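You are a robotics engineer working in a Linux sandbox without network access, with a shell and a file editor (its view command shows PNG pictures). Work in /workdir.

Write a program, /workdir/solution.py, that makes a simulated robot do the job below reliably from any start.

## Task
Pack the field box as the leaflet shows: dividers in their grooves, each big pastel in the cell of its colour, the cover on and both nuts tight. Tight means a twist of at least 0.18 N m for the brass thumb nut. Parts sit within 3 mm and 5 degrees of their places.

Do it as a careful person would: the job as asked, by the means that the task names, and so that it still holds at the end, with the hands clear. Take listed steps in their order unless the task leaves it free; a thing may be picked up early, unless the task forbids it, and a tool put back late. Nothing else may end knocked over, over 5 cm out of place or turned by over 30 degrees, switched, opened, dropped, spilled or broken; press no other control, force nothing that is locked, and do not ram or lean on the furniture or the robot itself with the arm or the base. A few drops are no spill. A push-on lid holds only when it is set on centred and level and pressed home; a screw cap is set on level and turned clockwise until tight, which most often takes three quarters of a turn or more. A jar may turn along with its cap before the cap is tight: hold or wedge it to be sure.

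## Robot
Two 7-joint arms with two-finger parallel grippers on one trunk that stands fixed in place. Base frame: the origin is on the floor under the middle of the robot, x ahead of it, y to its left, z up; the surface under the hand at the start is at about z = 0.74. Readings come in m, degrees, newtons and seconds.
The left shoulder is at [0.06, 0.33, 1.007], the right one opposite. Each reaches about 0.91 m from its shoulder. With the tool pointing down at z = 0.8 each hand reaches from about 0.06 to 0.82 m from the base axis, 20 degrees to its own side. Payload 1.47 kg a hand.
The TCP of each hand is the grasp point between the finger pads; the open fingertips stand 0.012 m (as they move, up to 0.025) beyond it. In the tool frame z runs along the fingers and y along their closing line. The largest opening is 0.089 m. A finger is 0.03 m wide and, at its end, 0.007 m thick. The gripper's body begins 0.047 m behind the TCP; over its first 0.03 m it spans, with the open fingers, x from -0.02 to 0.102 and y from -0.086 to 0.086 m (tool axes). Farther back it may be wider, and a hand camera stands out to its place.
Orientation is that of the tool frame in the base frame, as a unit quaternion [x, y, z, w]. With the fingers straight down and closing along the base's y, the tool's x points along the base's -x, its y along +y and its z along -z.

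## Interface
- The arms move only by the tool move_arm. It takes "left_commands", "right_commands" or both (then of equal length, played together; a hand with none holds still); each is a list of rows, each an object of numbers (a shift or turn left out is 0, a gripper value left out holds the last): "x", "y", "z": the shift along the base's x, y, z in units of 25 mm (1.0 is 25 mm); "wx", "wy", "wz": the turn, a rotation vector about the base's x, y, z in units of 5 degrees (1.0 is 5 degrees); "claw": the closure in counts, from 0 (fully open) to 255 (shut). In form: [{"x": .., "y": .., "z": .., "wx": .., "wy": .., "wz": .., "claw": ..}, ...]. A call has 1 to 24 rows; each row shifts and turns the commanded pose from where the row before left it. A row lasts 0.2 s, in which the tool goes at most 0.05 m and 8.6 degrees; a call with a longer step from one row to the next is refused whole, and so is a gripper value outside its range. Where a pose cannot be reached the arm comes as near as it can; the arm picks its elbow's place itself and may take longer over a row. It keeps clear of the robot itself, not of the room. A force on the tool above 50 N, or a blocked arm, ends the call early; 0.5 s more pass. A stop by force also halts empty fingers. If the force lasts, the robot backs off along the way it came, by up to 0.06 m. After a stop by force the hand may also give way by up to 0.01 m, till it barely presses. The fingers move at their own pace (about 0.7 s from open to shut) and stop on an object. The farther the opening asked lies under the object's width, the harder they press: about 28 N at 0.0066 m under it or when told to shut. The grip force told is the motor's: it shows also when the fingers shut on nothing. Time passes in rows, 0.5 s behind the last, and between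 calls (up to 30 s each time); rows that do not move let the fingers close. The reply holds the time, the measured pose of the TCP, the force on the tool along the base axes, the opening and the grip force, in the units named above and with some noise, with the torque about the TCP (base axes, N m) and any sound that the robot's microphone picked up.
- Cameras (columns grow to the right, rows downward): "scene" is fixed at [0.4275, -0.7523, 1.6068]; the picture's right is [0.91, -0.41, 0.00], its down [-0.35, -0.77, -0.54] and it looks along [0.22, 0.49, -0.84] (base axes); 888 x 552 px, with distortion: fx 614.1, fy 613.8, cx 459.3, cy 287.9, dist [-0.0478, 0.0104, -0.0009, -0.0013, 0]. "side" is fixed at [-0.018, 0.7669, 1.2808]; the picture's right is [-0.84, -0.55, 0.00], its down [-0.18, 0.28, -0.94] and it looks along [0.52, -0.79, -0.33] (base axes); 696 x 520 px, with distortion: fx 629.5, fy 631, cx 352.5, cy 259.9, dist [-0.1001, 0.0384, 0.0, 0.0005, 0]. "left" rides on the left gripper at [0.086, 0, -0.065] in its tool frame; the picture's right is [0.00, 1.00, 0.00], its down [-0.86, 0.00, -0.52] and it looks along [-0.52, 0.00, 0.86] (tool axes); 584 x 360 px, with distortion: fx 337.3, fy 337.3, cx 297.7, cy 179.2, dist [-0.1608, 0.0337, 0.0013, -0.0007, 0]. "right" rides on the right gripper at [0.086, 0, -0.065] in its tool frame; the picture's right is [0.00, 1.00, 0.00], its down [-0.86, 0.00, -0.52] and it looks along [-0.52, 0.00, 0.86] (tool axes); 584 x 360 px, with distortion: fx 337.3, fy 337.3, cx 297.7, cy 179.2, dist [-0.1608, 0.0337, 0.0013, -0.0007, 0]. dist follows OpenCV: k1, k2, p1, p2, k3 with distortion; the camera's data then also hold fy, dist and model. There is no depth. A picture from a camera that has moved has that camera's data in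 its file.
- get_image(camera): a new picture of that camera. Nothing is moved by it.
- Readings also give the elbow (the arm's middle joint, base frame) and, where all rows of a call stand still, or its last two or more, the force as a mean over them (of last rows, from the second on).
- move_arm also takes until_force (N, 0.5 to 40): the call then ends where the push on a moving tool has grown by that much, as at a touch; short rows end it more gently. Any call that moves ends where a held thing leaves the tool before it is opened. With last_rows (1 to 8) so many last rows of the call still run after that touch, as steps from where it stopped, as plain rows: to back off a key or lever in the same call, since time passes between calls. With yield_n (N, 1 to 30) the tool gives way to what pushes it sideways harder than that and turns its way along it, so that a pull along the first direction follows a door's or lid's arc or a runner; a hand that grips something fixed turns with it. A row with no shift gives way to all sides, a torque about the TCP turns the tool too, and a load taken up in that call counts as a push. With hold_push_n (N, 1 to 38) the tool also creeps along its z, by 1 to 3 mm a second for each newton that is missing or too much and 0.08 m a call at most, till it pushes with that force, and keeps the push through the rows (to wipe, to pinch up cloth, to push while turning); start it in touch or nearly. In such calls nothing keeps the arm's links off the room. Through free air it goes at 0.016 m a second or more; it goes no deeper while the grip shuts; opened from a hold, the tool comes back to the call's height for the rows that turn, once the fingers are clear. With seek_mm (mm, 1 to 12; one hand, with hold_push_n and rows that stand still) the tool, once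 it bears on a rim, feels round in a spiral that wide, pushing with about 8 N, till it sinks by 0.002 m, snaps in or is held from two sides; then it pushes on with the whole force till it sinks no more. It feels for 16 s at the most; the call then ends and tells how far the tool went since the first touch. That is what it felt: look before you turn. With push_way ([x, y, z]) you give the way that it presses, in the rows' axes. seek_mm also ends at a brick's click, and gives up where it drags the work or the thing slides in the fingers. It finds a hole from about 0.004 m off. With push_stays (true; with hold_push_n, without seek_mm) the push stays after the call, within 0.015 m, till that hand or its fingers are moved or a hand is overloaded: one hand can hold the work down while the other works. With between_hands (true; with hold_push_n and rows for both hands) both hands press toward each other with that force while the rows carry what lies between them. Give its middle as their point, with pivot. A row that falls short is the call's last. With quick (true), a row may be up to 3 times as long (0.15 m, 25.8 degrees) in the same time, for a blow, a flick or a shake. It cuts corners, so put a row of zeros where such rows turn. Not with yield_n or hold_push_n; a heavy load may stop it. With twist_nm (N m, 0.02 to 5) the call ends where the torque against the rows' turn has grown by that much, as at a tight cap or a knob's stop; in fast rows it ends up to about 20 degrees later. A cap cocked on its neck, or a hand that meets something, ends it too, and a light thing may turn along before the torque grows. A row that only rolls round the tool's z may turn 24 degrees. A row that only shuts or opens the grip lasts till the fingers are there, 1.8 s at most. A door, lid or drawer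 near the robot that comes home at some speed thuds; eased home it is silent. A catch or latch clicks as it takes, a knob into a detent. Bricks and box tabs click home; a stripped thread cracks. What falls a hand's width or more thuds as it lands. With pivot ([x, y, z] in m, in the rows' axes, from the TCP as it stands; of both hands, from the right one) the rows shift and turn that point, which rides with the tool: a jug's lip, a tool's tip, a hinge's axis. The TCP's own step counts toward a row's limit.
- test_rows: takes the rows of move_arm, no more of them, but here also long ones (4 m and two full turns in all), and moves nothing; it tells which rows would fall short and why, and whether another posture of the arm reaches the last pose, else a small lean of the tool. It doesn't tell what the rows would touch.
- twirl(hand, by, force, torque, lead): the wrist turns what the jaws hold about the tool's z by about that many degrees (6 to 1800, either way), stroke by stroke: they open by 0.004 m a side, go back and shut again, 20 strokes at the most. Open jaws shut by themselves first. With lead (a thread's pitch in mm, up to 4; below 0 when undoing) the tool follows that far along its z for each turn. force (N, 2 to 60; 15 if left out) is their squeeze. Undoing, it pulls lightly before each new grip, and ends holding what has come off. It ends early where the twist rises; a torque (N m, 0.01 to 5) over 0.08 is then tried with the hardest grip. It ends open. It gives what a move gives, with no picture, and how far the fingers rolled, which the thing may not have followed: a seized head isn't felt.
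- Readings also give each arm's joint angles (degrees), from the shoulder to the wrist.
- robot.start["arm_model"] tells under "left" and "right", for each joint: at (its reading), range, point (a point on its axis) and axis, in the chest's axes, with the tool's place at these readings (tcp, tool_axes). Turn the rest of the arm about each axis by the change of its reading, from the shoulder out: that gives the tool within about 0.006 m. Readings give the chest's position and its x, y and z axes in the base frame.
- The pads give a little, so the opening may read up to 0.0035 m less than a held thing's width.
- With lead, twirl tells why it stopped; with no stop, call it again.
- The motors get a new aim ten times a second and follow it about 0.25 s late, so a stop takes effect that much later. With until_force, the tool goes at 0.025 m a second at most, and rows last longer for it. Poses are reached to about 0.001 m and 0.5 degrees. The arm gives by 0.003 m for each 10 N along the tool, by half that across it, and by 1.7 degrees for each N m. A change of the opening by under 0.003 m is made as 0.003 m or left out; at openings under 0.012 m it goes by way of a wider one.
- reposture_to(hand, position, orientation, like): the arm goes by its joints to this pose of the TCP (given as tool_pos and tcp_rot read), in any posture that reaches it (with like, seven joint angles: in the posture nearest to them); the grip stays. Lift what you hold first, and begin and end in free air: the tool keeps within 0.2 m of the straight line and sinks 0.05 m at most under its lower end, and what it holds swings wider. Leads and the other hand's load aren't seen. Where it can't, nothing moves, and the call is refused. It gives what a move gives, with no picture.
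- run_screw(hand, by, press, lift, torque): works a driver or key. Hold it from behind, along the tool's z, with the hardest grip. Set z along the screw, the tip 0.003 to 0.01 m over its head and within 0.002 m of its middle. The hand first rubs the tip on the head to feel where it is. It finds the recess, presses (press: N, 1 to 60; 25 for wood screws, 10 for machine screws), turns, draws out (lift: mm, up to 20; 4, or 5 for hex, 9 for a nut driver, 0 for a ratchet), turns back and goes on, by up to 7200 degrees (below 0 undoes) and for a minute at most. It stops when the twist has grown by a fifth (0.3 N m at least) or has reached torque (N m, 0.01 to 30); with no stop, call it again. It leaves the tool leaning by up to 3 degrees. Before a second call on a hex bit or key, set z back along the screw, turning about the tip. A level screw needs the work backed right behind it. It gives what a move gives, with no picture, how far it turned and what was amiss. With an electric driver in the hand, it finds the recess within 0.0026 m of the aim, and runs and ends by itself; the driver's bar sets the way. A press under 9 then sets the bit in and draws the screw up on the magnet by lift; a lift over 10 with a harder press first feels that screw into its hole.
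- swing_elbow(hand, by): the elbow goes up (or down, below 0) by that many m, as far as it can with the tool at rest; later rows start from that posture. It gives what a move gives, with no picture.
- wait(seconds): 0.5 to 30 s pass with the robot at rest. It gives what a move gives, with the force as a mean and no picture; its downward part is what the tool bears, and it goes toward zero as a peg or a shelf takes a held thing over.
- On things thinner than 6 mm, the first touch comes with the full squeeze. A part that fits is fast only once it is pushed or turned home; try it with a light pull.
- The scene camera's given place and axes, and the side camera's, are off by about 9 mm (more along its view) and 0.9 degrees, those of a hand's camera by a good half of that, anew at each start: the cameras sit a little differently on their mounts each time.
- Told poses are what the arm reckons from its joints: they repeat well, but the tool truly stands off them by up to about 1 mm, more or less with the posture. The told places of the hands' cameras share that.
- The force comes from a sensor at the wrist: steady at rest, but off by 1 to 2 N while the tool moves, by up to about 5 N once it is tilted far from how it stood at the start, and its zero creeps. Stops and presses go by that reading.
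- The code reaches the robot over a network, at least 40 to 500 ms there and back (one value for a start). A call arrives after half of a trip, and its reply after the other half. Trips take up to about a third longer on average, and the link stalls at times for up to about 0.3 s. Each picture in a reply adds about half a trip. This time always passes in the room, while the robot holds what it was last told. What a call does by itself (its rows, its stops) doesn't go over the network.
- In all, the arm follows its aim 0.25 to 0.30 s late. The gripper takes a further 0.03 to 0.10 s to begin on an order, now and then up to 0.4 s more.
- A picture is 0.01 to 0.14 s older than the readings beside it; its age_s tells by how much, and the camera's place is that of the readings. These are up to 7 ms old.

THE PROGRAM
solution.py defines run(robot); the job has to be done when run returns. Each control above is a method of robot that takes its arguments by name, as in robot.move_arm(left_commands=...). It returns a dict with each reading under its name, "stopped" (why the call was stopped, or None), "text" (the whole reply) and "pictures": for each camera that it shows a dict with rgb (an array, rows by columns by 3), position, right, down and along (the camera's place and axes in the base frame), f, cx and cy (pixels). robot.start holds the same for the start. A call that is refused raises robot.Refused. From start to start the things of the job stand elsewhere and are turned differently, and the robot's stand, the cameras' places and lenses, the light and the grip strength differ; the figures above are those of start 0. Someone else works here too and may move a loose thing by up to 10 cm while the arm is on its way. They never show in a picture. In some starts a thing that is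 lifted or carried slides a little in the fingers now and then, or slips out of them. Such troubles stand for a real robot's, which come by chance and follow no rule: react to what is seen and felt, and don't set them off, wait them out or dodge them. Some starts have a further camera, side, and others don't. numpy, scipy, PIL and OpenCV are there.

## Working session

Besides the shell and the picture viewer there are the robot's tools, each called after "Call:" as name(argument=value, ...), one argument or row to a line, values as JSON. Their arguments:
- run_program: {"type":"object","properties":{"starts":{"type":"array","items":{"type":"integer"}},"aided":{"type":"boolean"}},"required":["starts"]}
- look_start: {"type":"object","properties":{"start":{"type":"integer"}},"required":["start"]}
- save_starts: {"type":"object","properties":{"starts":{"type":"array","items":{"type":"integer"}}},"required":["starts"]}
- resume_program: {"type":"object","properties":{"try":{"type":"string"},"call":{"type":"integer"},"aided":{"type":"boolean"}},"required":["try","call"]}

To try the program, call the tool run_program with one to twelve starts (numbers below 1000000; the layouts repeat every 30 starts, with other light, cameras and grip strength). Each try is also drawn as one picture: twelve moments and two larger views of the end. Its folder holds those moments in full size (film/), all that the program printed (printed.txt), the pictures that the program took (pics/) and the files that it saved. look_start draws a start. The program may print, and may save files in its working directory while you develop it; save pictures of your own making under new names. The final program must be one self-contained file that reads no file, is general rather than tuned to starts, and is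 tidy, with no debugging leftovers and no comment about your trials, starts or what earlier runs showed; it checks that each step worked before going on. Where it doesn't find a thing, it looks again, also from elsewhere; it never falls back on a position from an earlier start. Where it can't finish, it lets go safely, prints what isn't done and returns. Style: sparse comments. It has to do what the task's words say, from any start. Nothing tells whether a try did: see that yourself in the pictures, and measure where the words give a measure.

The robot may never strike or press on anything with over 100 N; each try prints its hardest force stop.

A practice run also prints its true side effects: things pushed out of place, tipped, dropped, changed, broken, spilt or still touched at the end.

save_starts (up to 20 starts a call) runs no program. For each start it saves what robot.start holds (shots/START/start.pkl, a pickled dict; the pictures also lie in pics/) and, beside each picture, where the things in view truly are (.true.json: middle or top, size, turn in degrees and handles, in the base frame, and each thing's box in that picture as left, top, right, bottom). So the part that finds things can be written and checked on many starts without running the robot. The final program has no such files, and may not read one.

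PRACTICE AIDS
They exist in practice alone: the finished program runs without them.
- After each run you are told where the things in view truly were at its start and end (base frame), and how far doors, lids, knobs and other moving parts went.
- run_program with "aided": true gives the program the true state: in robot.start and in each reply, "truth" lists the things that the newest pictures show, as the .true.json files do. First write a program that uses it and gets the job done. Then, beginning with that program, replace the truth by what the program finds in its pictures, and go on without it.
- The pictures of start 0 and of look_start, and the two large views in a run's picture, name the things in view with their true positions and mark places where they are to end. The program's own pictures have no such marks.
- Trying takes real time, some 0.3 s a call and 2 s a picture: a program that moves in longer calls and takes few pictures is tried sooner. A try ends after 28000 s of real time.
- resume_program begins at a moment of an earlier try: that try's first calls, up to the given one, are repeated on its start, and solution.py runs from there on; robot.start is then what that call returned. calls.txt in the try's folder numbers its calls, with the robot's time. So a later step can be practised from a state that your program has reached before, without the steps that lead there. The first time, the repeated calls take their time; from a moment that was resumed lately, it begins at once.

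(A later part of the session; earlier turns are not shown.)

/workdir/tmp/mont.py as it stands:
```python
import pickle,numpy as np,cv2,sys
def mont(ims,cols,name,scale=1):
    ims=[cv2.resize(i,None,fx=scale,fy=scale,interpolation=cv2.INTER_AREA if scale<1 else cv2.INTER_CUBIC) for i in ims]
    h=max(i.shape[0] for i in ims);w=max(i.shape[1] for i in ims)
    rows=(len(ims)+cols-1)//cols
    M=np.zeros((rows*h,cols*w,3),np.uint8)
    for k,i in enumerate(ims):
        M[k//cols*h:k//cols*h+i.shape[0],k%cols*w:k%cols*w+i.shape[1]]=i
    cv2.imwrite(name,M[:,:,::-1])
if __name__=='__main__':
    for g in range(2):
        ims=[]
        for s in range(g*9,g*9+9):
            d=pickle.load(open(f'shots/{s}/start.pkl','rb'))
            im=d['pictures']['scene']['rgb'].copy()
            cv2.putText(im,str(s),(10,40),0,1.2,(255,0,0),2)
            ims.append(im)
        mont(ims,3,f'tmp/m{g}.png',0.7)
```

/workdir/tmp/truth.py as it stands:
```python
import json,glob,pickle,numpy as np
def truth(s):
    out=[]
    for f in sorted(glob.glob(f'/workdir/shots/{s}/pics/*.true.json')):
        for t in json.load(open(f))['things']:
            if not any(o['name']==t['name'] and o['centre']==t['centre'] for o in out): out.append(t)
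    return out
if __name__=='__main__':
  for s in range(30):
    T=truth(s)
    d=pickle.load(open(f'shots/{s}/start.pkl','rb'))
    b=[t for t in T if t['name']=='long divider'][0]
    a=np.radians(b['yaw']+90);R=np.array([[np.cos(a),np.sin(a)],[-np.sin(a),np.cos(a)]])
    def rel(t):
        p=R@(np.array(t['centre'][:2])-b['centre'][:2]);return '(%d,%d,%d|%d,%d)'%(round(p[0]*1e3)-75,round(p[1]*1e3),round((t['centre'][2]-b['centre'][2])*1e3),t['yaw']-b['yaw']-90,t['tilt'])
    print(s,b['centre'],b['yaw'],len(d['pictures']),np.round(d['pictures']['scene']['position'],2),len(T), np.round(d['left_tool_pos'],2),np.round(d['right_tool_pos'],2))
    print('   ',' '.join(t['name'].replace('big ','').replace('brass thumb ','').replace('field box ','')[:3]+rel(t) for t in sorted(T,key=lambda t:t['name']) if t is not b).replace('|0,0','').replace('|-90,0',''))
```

View /workdir/start0/pics/000_scene.png

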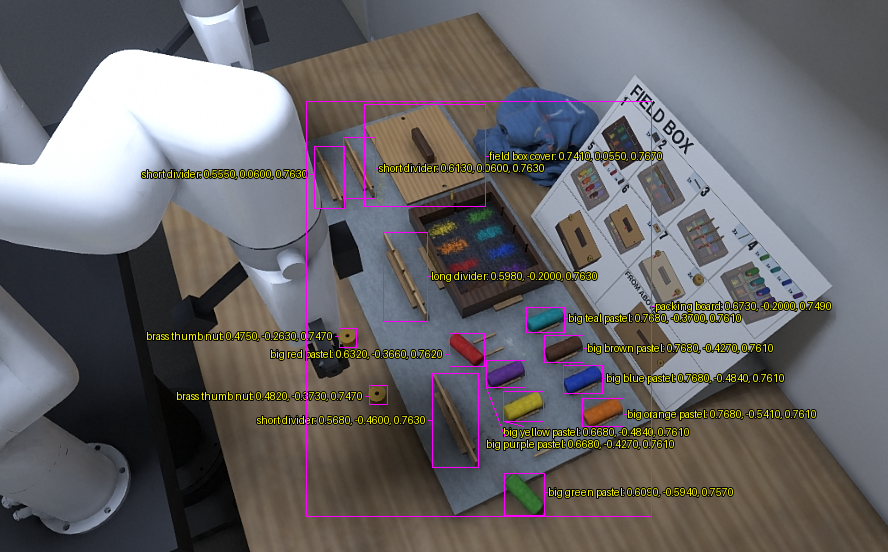

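```bash
cd /workdir; python tmp/truth.py; python - <<'E'
import pickle,sys
sys.path.insert(0,'tmp')
from mont import mont
import cv2
for r in ('003','004','005','006','007','008','009'):
    S=pickle.load(open(f'runs/{r}_start0/shots.pkl','rb'));print(r,len(S))
S=pickle.load(open('runs/003_start0/shots.pkl','rb'))
ims=[cv2.putText(list(s['pictures'].values())[0]['rgb'].copy(),str(i),(10,40),0,1.2,(255,0,0),2) for i,s in enumerate(S)]
mont(ims,3,'tmp/a.png',1)
E
```

```text
0 [0.598, -0.2, 0.763] -90.0 4 [ 0.43 -0.75  1.61] 16 [0.46 0.05 1.  ] [ 0.44 -0.42  1.07]
    blu(95,-284,-2) bro(95,-227,-2) gre(-64,-394,-6|-69,17) ora(95,-341,-2) pur(-5,-227,-2) red(-41,-166,-1|-69,12) tea(95,-170,-2) yel(-5,-284,-2) nut(-198,-63,-16|106,0) nut(-191,-173,-16|-57,0) cov(68,255,4) pac(0,0,-14) sho(-60,260,0) sho(-118,260,0) sho(-105,-260,0)
1 [0.598, -0.2, 0.763] -90.0 4 [0.67 0.81 1.69] 15 [0.39 0.04 1.08] [ 0.36 -0.29  1.1 ]
    blu(95,-284,-2) bro(95,-227,-2) gre(-149,-212,-2|75,0) ora(95,-341,-2) pur(-47,-232,-2|69,0) red(-5,-170,-2) tea(95,-170,-2) yel(-154,-330,-2|-41,0) nut(-191,-27,-16|104,0) nut(-175,145,-16|49,0) cov(68,255,4) sho(-60,260,0) sho(-118,260,0) sho(-105,-260,0)
2 [0.598, -0.2, 0.763] -90.0 4 [ 0.44 -0.81  1.59] 16 [ 0.46 -0.02  1.01] [ 0.41 -0.33  1.04]
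    blu(-95,-385,-3|83,24) bro(95,-227,-2) gre(-171,-244,-5|-18,19) ora(134,-341,-1|-119,8) pur(-5,-227,-2) red(-58,-163,-2|-12,0) tea(95,-170,-2) yel(-57,-299,-2|-163,0) nut(-207,35,-16|50,0) nut(-172,-196,-13|-18,23) cov(68,255,4) pac(0,0,-14) sho(-60,260,0) sho(-118,260,0) sho(-105,-260,0)
3 [0.598, -0.2, 0.763] -90.0 4 [ 0.43 -0.77  1.63] 16 [0.46 0.06 1.01] [ 0.39 -0.45  1.04]
    blu(126,-295,-2|-87,0) bro(95,-227,-2) gre(-30,-371,-2|-72,9) ora(110,-367,-1|13,9) pur(-5,-227,-2) red(-58,-171,-2|-151,0) tea(95,-170,-2) yel(-199,-220,-13|-123,176) nut(-171,-96,-12|26,46) nut(-171,-152,-13|-60,24) cov(68,255,4) pac(0,0,-14) sho(-60,260,0) sho(-118,260,0) sho(-105,-260,0)
4 [0.598, -0.2, 0.763] -90.0 4 [0.76 0.53 1.49] 16 [ 0.46 -0.01  1.  ] [ 0.24 -0.69  1.05]
    blu(-195,-268,-13|-95,179) bro(95,-227,-2) gre(-62,-418,-13|176,179) ora(77,-394,-6|42,22) pur(-5,-227,-2) red(-5,-170,-2) tea(87,-143,-2|175,6) yel(66,-296,-1|101,9) nut(-180,188,-16|-42,0) nut(-229,-87,-16|129,0) cov(65,272,4|84,0) pac(0,0,-14) sho(-60,260,0) sho(-118,260,0) sho(-105,-260,0)
5 [0.598, -0.2, 0.763] -90.0 4 [0.62 0.35 1.65] 16 [0.46 0.03 1.02] [ 0.4  -0.46  1.1 ]
    blu(95,-284,-2) bro(95,-227,-2) gre(-167,-222,-4|-176,22) ora(56,-349,-2|84,0) pur(-5,-227,-2) red(-5,-170,-2) tea(-70,-125,-2|-169,0) yel(-5,-284,-2) nut(-158,179,-5|-76,0) nut(-156,-127,-5|-5,0) cov(68,255,4) pac(0,0,-14) sho(-60,260,0) sho(-118,260,0) sho(-105,-260,0)
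6 [0.598, -0.2, 0.763] -90.0 4 [0.66 0.54 1.38] 16 [0.46 0.   1.01] [ 0.44 -0.46  1.  ]
    blu(95,-284,-2) bro(39,-164,-2|88,0) gre(27,-425,-13|-17,149) ora(95,-341,-2) pur(-5,-227,-2) red(-46,-105,-2|89,0) tea(95,-170,-2) yel(-193,-248,-13|-99,176) nut(-214,139,-16|16,0) nut(-126,-113,-5|82,0) cov(68,255,4) pac(0,0,-14) sho(-60,260,0) sho(-118,260,0) sho(-105,-260,0)
7 [0.548, -0.25, 0.763] -90.0 4 [ 0.37 -0.82  1.68] 16 [ 0.39 -0.03  1.05] [ 0.37 -0.52  1.09]
    blu(-152,-316,-2|-38,0) bro(95,-227,-2) gre(116,-420,-13|14,179) ora(95,-341,-2) pur(-5,-227,-2) red(-44,-161,-2|-71,0) tea(95,-170,-2) yel(-46,-275,-2|156,0) nut(-142,81,-5|-171,0) nut(-211,11,-16|-62,0) cov(76,253,4|86,0) pac(0,0,-14) sho(-60,260,0) sho(-118,260,0) sho(-105,-260,0)
8 [0.598, -0.2, 0.763] -90.0 4 [0.67 0.7  1.76] 16 [0.46 0.04 1.01] [ 0.37 -0.42  1.11]
    blu(-50,-324,-2|-91,0) bro(95,-227,-2) gre(34,-343,-2|-103,0) ora(-156,-260,-2|91,0) pur(-5,-227,-2) red(-5,-170,-2) tea(95,-170,-2) yel(-171,-334,-5|147,19) nut(-206,241,-16|-111,0) nut(-215,-179,-16|-152,0) cov(68,255,4) pac(0,0,-14) sho(-60,260,0) sho(-118,260,0) sho(-105,-260,0)
9 [0.598, -0.2, 0.763] -90.0 4 [0.78 0.5  1.49] 15 [ 0.46 -0.    1.1 ] [ 0.37 -0.38  1.07]
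    blu(95,-284,-2) bro(95,-227,-2) gre(-54,-337,-2|73,0) ora(95,-341,-2) pur(17,-230,-1|172,22) red(-5,-170,-2) tea(95,-170,-2) yel(-166,-230,-3|1,22) nut(-172,-1,-11|-88,90) nut(-214,239,-16|115,0) cov(68,255,4) sho(-60,260,0) sho(-118,260,0) sho(-105,-260,0)
10 [0.548, -0.25, 0.763] -90.0 4 [ 0.66 -0.82  1.67] 16 [ 0.39 -0.04  1.07] [ 0.42 -0.44  1.02]
    blu(95,-284,-2) bro(95,-227,-2) gre(25,-370,-2|94,5) ora(105,-393,-6|129,20) pur(-5,-227,-2) red(-5,-170,-2) tea(95,-170,-2) yel(-69,-377,-2|28,0) nut(-154,173,-5|82,0) nut(-128,-123,-5|75,0) cov(68,255,4) pac(0,0,-14) sho(-60,260,0) sho(-118,260,0) sho(-105,-260,0)
11 [0.598, -0.2, 0.763] -90.0 4 [0.75 0.41 1.61] 15 [0.46 0.02 1.1 ] [ 0.44 -0.46  1.04]
    blu(95,-284,-2) bro(95,-227,-2) gre(27,-323,-2|-110,5) ora(-58,-321,-2|-101,0) pur(-38,-226,-2|175,0) red(-5,-170,-2) tea(95,-170,-2) yel(-174,-241,-6|166,16) nut(-179,-31,-16|-52,0) nut(-185,-140,-16|22,0) cov(65,282,4|98,0) sho(-60,260,0) sho(-118,260,0) sho(-105,-260,0)
12 [0.548, -0.2, 0.763] -90.0 4 [0.76 0.42 1.47] 16 [0.46 0.01 1.04] [ 0.45 -0.46  1.02]
    blu(16,-395,-13|-180,0) bro(95,-227,-2) gre(-172,-322,-5|145,38) ora(-67,-416,-13|-152,175) pur(-54,-238,-2|-163,0) red(-5,-170,-2) tea(95,-170,-2) yel(-5,-284,-2) nut(-170,-117,-12|78,47) nut(-127,119,-5|154,0) cov(68,255,4) pac(0,0,-14) sho(-60,260,0) sho(-118,260,0) sho(-105,-260,0)
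13 [0.598, -0.2, 0.763] -90.0 4 [ 0.42 -0.76  1.61] 16 [0.52 0.   1.05] [ 0.4  -0.37  1.04]
    blu(126,-280,-2|-178,9) bro(95,-227,-2) gre(-110,-409,-13|155,149) ora(0,-396,-13|4,0) pur(-5,-227,-2) red(-5,-170,-2) tea(95,-170,-2) yel(-48,-301,-2|83,0) nut(-123,-150,-5|89,0) nut(-213,11,-16|-36,0) cov(68,255,4) pac(0,0,-14) sho(-60,260,0) sho(-118,260,0) sho(-105,-260,0)
14 [0.598, -0.2, 0.763] -90.0 4 [0.68 0.4  1.58] 16 [ 0.46 -0.    1.02] [ 0.47 -0.37  1.04]
    blu(68,-400,-13|10,27) bro(95,-227,-2) gre(-17,-395,-13|-8,0) ora(-57,-267,-2|-178,0) pur(-5,-227,-2) red(-5,-170,-2) tea(95,-170,-2) yel(-172,-315,-5|-10,17) nut(-70,-158,-5|171,0) nut(-169,-80,-11|-36,53) cov(68,255,4) pac(0,0,-14) sho(-60,260,0) sho(-118,260,0) sho(-105,-260,0)
15 [0.598, -0.2, 0.763] -90.0 4 [ 0.72 -0.77  1.6 ] 16 [0.46 0.06 1.02] [ 0.43 -0.48  1.01]
    blu(95,-284,-2) bro(95,-227,-2) gre(-179,-219,-13|-105,31) ora(-30,-395,-6|-40,31) pur(-5,-227,-2) red(-5,-170,-2) tea(95,-170,-2) yel(-5,-284,-2) nut(-137,-76,-5|153,0) nut(-107,132,-5|65,0) cov(68,255,4) pac(0,0,-14) sho(-60,260,0) sho(-118,260,0) sho(-105,-260,0)
16 [0.598, -0.2, 0.763] -90.0 4 [0.69 0.84 1.73] 16 [0.52 0.04 1.03] [ 0.42 -0.35  1.05]
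    blu(-68,-399,-12|12,71) bro(95,-227,-2) gre(70,-340,-2|178,0) ora(49,-423,-13|179,175) pur(-5,-227,-2) red(-5,-170,-2) tea(-68,-199,-2|-94,0) yel(-5,-284,-2) nut(-170,116,-12|-31,47) nut(-171,60,-13|-179,24) cov(62,343,4|-99,0) pac(0,0,-14) sho(-60,260,0) sho(-118,260,0) sho(-105,-260,0)
17 [0.548, -0.3, 0.763] -90.0 4 [-0.17  0.32  1.7 ] 15 [ 0.46 -0.02  1.1 ] [ 0.29 -0.41  1.04]
    blu(94,-284,-2) bro(-53,-156,-2|-82,0) gre(31,-308,-2|101,0) ora(-144,-258,-2|-114,0) pur(-54,-237,-2|172,0) red(30,-163,-2|-95,29) tea(113,-197,-2|-166,9) yel(-130,-419,-12|141,101) nut(-115,-17,-5|171,0) nut(-113,-137,-5|-33,0) cov(68,255,4) sho(-60,260,0) sho(-118,260,0) sho(-105,-260,0)
18 [0.598, -0.25, 0.763] -90.0 4 [ 0.41 -0.85  1.62] 15 [ 0.39 -0.02  1.1 ] [ 0.41 -0.5   1.03]
    blu(18,-339,-2|7,6) bro(95,-227,-2) gre(-90,-374,-2|137,0) ora(103,-395,-13|-4,0) pur(-5,-227,-2) red(23,-149,-2|147,8) tea(95,-170,-2) yel(-151,-236,-2|147,0) nut(-218,131,-16|-28,0) nut(-217,-12,-16|-67,0) cov(68,255,4) sho(-60,260,0) sho(-118,260,0) sho(-105,-260,0)
19 [0.598, -0.2, 0.763] -90.0 4 [0.78 0.43 1.49] 16 [ 0.46 -0.02  1.04] [ 0.41 -0.35  1.03]
    blu(61,-339,-2|-79,0) bro(95,-227,-2) gre(19,-419,-13|-150,179) ora(-64,-348,-2|82,0) pur(-5,-227,-2) red(-5,-170,-2) tea(95,-170,-2) yel(-5,-284,-2) nut(-213,84,-16|159,0) nut(-222,8,-16|90,0) cov(68,255,4) pac(0,0,-14) sho(-60,260,0) sho(-118,260,0) sho(-105,-260,0)
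20 [0.598, -0.2, 0.763] -90.0 4 [0.79 0.41 1.6 ] 15 [ 0.39 -0.02  1.1 ] [ 0.24 -0.69  1.09]
    blu(132,-300,-2|-67,0) bro(95,-227,-2) gre(-39,-355,-1|74,28) ora(72,-394,-13|-173,0) pur(-5,-227,-2) red(-5,-170,-2) tea(95,-170,-2) yel(38,-334,-2|28,0) nut(-202,16,-16|163,0) nut(-129,149,-5|11,0) cov(68,255,4) sho(-60,260,0) sho(-118,260,0) sho(-105,-260,0)
21 [0.598, -0.2, 0.763] -90.0 4 [ 0.18 -0.74  1.53] 16 [0.46 0.02 1.03] [ 0.42 -0.4   1.09]
    blu(94,-284,-2) bro(95,-227,-2) gre(-175,-245,-6|177,17) ora(59,-346,-2|99,0) pur(-5,-227,-2) red(-5,-170,-2) tea(95,-170,-2) yel(-47,-283,-1|-4,28) nut(-215,-134,-16|61,0) nut(-114,37,-5|-136,0) cov(68,255,4) pac(0,0,-14) sho(-60,260,0) sho(-118,260,0) sho(-105,-260,0)
22 [0.598, -0.2, 0.763] -90.0 4 [0.36 0.51 1.4 ] 16 [0.46 0.02 1.02] [ 0.42 -0.33  1.05]
    blu(95,-284,-2) bro(95,-227,-2) gre(-152,-340,-2|-112,0) ora(64,-362,-1|-99,9) pur(-5,-227,-2) red(-34,-154,-2|-108,9) tea(95,-170,-2) yel(-193,-222,-13|-106,151) nut(-176,12,-11|-80,90) nut(-116,125,-5|-28,0) cov(68,255,4) pac(0,0,-14) sho(-60,260,0) sho(-118,260,0) sho(-105,-260,0)
23 [0.548, -0.25, 0.763] -90.0 4 [0.68 0.65 1.81] 15 [ 0.39 -0.02  1.1 ] [ 0.39 -0.51  1.08]
    blu(68,-309,-2|-14,0) bro(131,-229,-1|67,9) gre(-152,-290,-2|50,0) ora(92,-419,-13|173,175) pur(27,-185,-2|75,0) red(-56,-176,-2|33,0) tea(95,-170,-2) yel(-66,-291,-2|92,0) nut(-122,-83,-5|-1,0) nut(-133,58,-5|180,0) cov(57,261,4|102,0) sho(-60,260,0) sho(-118,260,0) sho(-105,-260,0)
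24 [0.598, -0.2, 0.763] -90.0 4 [ 0.42 -0.78  1.61] 16 [0.46 0.03 1.1 ] [ 0.44 -0.36  1.04]
    blu(94,-284,-2) bro(95,-227,-2) gre(1,-394,-6|109,17) ora(60,-388,-4|-80,20) pur(-5,-227,-2) red(-67,-150,-2|102,0) tea(95,-170,-2) yel(29,-281,-1|-94,29) nut(-151,16,-5|-17,0) nut(-226,201,-16|120,0) cov(68,255,4) pac(0,0,-14) sho(-60,260,0) sho(-118,260,0) sho(-105,-260,0)
25 [0.548, -0.25, 0.763] -90.0 4 [0.68 0.6  1.79] 15 [ 0.39 -0.04  1.09] [ 0.36 -0.44  1.1 ]
    blu(134,-325,-2|-88,0) bro(95,-227,-2) gre(-104,-385,-3|-112,25) ora(-174,-314,-6|-138,31) pur(-5,-227,-2) red(-59,-155,-2|-111,0) tea(42,-160,-2|-45,0) yel(55,-391,-13|0,3) nut(-122,-49,-5|92,0) nut(-156,212,-5|53,0) cov(68,255,4) sho(-60,260,0) sho(-118,260,0) sho(-105,-260,0)
26 [0.598, -0.2, 0.763] -90.0 4 [ 0.44 -0.7   1.66] 16 [0.39 0.05 1.06] [ 0.42 -0.42  1.01]
    blu(71,-283,-1|4,23) bro(95,-227,-2) gre(-74,-338,-2|97,0) ora(95,-341,-2) pur(-5,-227,-2) red(-37,-176,-1|-165,22) tea(59,-168,-2|82,0) yel(-168,-273,-4|-6,20) nut(-207,6,-16|-103,0) nut(-196,-101,-16|-84,0) cov(68,255,4) pac(0,0,-14) sho(-60,260,0) sho(-118,260,0) sho(-105,-260,0)
27 [0.598, -0.25, 0.763] -90.0 4 [0.66 0.26 1.64] 16 [ 0.39 -0.05  1.06] [ 0.43 -0.41  1.06]
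    blu(-32,-364,-2|-63,10) bro(-70,-198,-2|-85,0) gre(-195,-284,-13|-105,151) ora(54,-362,-2|99,0) pur(-5,-227,-2) red(-5,-170,-2) tea(95,-170,-2) yel(48,-287,-2|85,0) nut(-98,-136,-5|9,0) nut(-201,-18,-16|110,0) cov(68,255,4) pac(0,0,-14) sho(-60,260,0) sho(-118,260,0) sho(-105,-260,0)
28 [0.598, -0.2, 0.763] -90.0 4 [ 0.69 -0.75  1.67] 16 [0.46 0.06 1.01] [ 0.43 -0.43  1.06]
    blu(-82,-389,-5|-71,19) bro(95,-227,-2) gre(34,-361,-2|80,0) ora(100,-390,-7|161,33) pur(-5,-227,-2) red(-63,-176,-2|-85,0) tea(95,-170,-2) yel(60,-289,-1|-167,8) nut(-214,-88,-16|75,0) nut(-204,133,-16|122,0) cov(59,265,4|-85,0) pac(0,0,-14) sho(-60,260,0) sho(-118,260,0) sho(-105,-260,0)
29 [0.598, -0.2, 0.763] -90.0 4 [0.69 0.55 1.43] 16 [ 0.46 -0.02  1.08] [ 0.4  -0.35  1.04]
    blu(110,-395,-13|-173,0) bro(95,-227,-2) gre(-218,-367,-13|124,0) ora(95,-341,-2) pur(-5,-227,-2) red(-5,-170,-2) tea(95,-170,-2) yel(-159,-247,-2|99,0) nut(-184,159,-16|-144,0) nut(-182,209,-16|-30,0) cov(68,255,4) pac(0,0,-14) sho(-60,260,0) sho(-118,260,0) sho(-105,-260,0)
003 11
004 18
005 28
006 7
007 15
008 26
009 23
```

View /workdir/tmp/a.png

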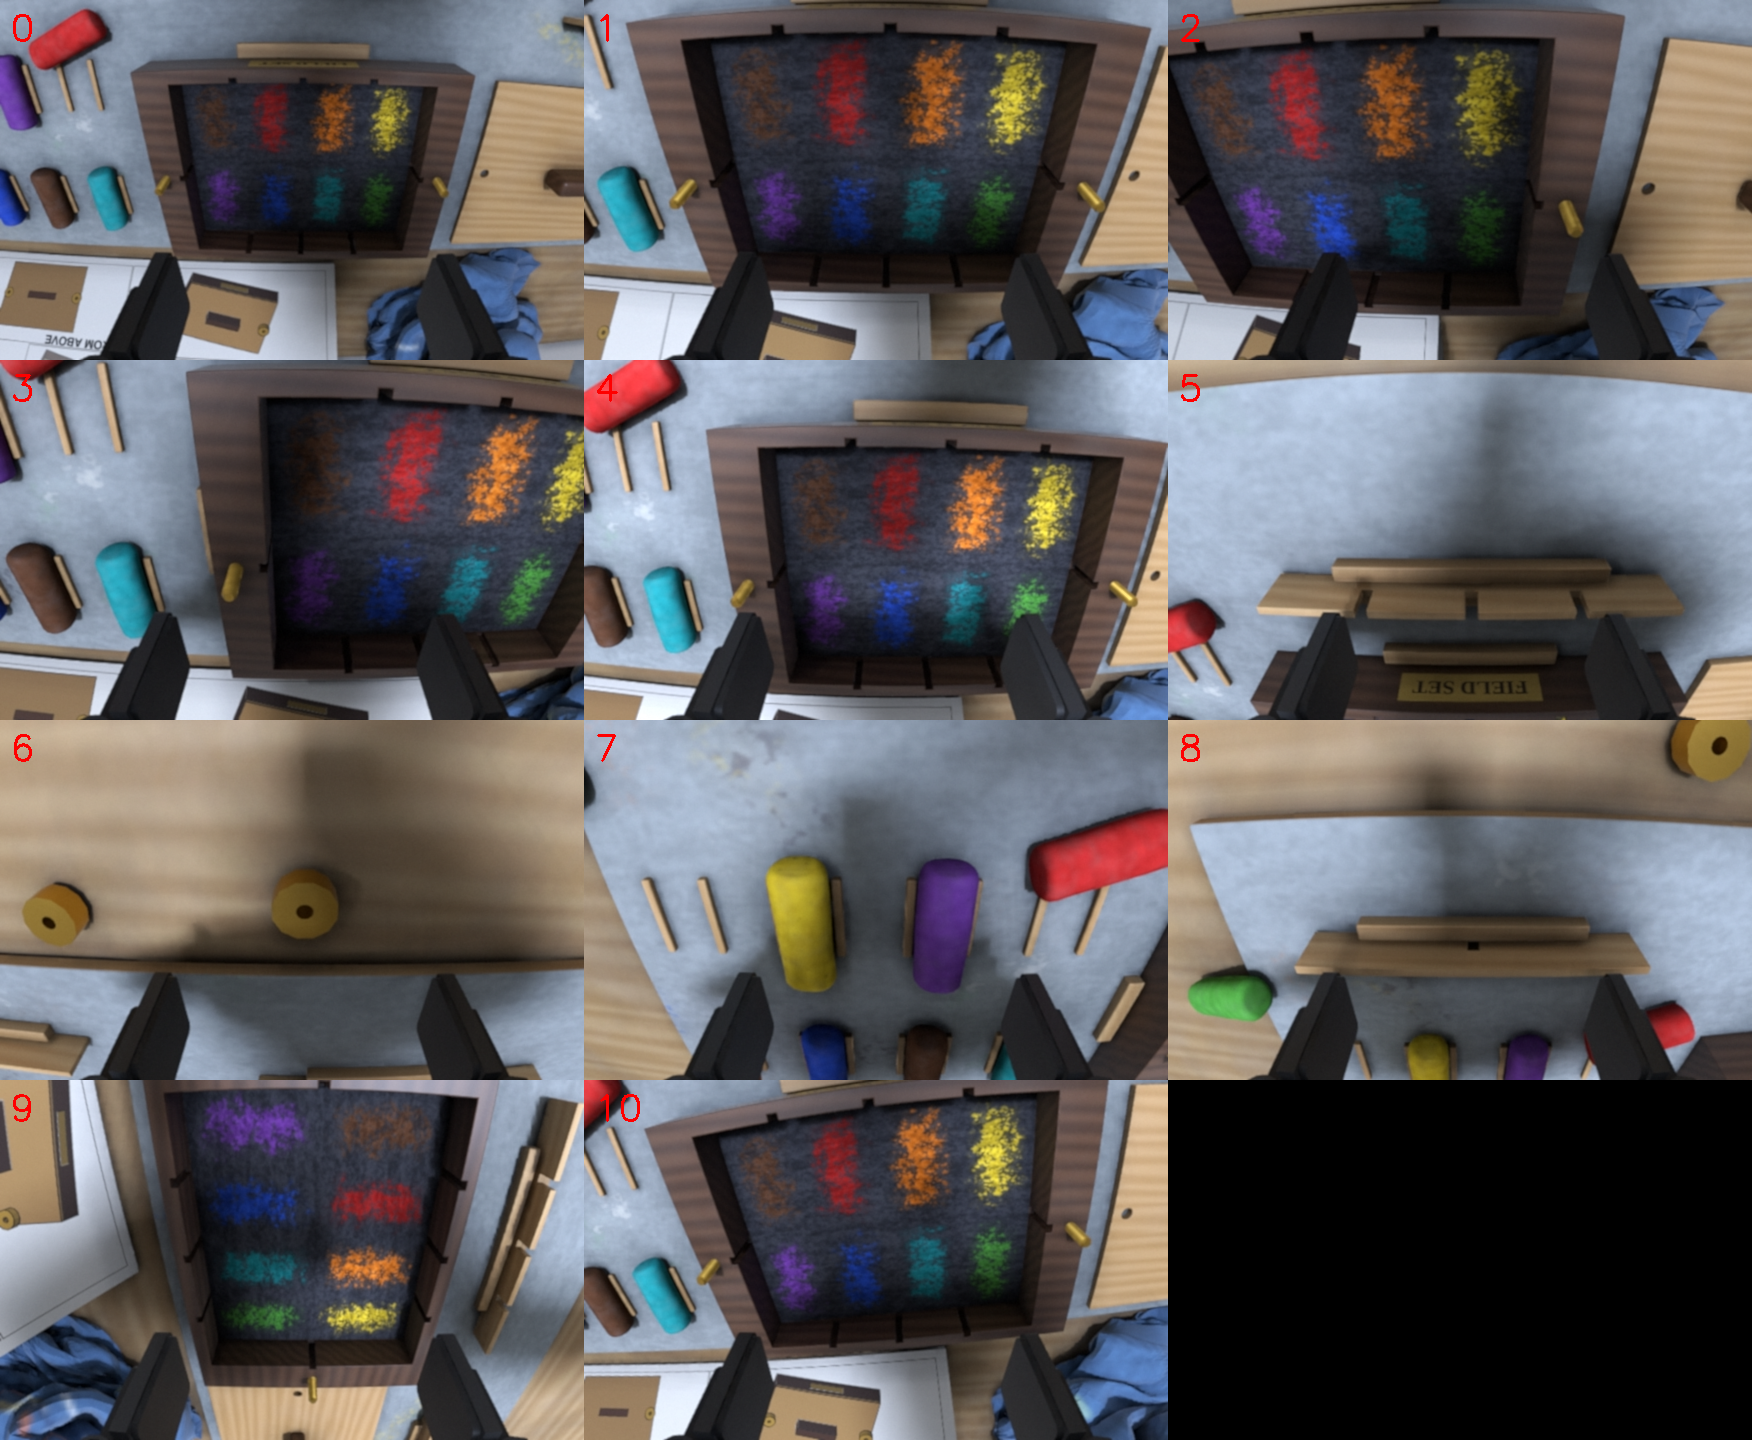

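```bash
cd /workdir; python - <<'E'
import pickle,sys
sys.path.insert(0,'tmp')
from mont import mont
import cv2
for r,n,c,sc in (('007','a',3,1),('008','b',4,.8),('009','m0',4,.8)):
    S=pickle.load(open(f'runs/{r}_start0/shots.pkl','rb'))
    ims=[cv2.putText(list(s['pictures'].values())[0]['rgb'].copy(),str(i),(10,40),0,1.2,(255,0,0),2) for i,s in enumerate(S)]
    mont(ims[:24],c,f'tmp/{n}.png',sc)
E
cat shots/0/pics/000_scene.true.json | head -c 3000; ls runs/009_start0 runs/009_start0/film
```

```text
{"time_s": 0.0, "things": [{"name": "long divider", "centre": [0.598, -0.2, 0.763], "size": [0.178, 0.004, 0.025], "yaw": -90.0, "tilt": 0, "foot_top_z": [0.751, 0.776], "box": [383, 232, 427, 321]}, {"name": "short divider", "centre": [0.613, 0.06, 0.763], "size": [0.146, 0.004, 0.025], "yaw": -90.0, "tilt": 0, "foot_top_z": [0.751, 0.776], "box": [343, 137, 375, 198]}, {"name": "short divider", "centre": [0.555, 0.06, 0.763], "size": [0.146, 0.004, 0.025], "yaw": -90.0, "tilt": 0, "foot_top_z": [0.751, 0.776], "box": [314, 146, 344, 208]}, {"name": "short divider", "centre": [0.568, -0.46, 0.763], "size": [0.146, 0.004, 0.025], "yaw": -90.0, "tilt": 0, "foot_top_z": [0.751, 0.776], "box": [432, 373, 478, 467]}, {"name": "big yellow pastel", "centre": [0.668, -0.484, 0.761], "size": [0.06, 0.023, 0.02], "yaw": 0.0, "tilt": 0, "foot_top_z": [0.751, 0.771], "box": [503, 391, 543, 421]}, {"name": "big orange pastel", "centre": [0.768, -0.541, 0.761], "size": [0.06, 0.023, 0.02], "yaw": 0.0, "tilt": 0, "foot_top_z": [0.751, 0.771], "box": [582, 398, 623, 426]}, {"name": "big red pastel", "centre": [0.632, -0.366, 0.762], "size": [0.06, 0.022, 0.02], "yaw": -69.0, "tilt": 12, "foot_top_z": [0.749, 0.774], "box": [449, 333, 484, 366]}, {"name": "big brown pastel", "centre":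 [0.768, -0.427, 0.761], "size": [0.059, 0.023, 0.02], "yaw": 0.0, "tilt": 0, "foot_top_z": [0.751, 0.771], "box": [544, 335, 583, 362]}, {"name": "big green pastel", "centre": [0.609, -0.594, 0.757], "size": [0.06, 0.023, 0.02], "yaw": -69.0, "tilt": 17, "foot_top_z": [0.738, 0.776], "box": [504, 473, 544, 515]}, {"name": "big teal pastel", "centre": [0.768, -0.37, 0.761], "size": [0.059, 0.022, 0.02], "yaw": 0.0, "tilt": 0, "foot_top_z": [0.751, 0.771], "box": [526, 307, 564, 332]}, {"name": "big blue pastel", "centre": [0.768, -0.484, 0.761], "size": [0.06, 0.023, 0.02], "yaw": 0.0, "tilt": 0, "foot_top_z": [0.751, 0.771], "box": [563, 365, 602, 393]}, {"name": "big purple pastel", "centre": [0.668, -0.427, 0.761], "size": [0.059, 0.022, 0.02], "yaw": 0.0, "tilt": 0, "foot_top_z": [0.751, 0.771], "box": [486, 360, 525, 387]}, {"name": "field box cover", "centre": [0.741, 0.055, 0.767], "size": [0.22, 0.158, 0.032], "yaw": -90.0, "tilt": 0, "foot_top_z": [0.751, 0.783], "box": [364, 104, 485, 206]}, {"name": "brass thumb nut", "centre": [0.475, -0.263, 0.747], "size": [0.026, 0.026, 0.015], "yaw": 106.0, "tilt": 0, "foot_top_z": [0.74, 0.755], "box": [339, 328, 356, 347]}, {"name": "brass thumb nut", "centre": [0.482, -0.373, 0.747], "size": [0.026, 0.026, 0.015], "yaw": -57.0, "tilt": 0, "foot_top_z": [0.74, 0.755], "box": [369, 385, 387, 404]}, {"name": "packing board", "centre": [0.673, -0.2, 0.749], "size": [0.76, 0.32, 0.019], "yaw": -90.0, "tilt": 0, "foot_top_z": [0.74, 0.759], "box": [306, 101, 651, 516]}]}runs/009_start0:
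calls.txt
film
film.png
log.txt
pics
printed.txt
shots.pkl
solution.py

runs/009_start0/film:
00_223s.png
01_235s.png
02_250s.png
03_263s.png
04_280s.png
05_340s.png
06_440s.png
07_464s.png
08_521s.png
09_571s.png
10_628s.png
11_630s.png
```

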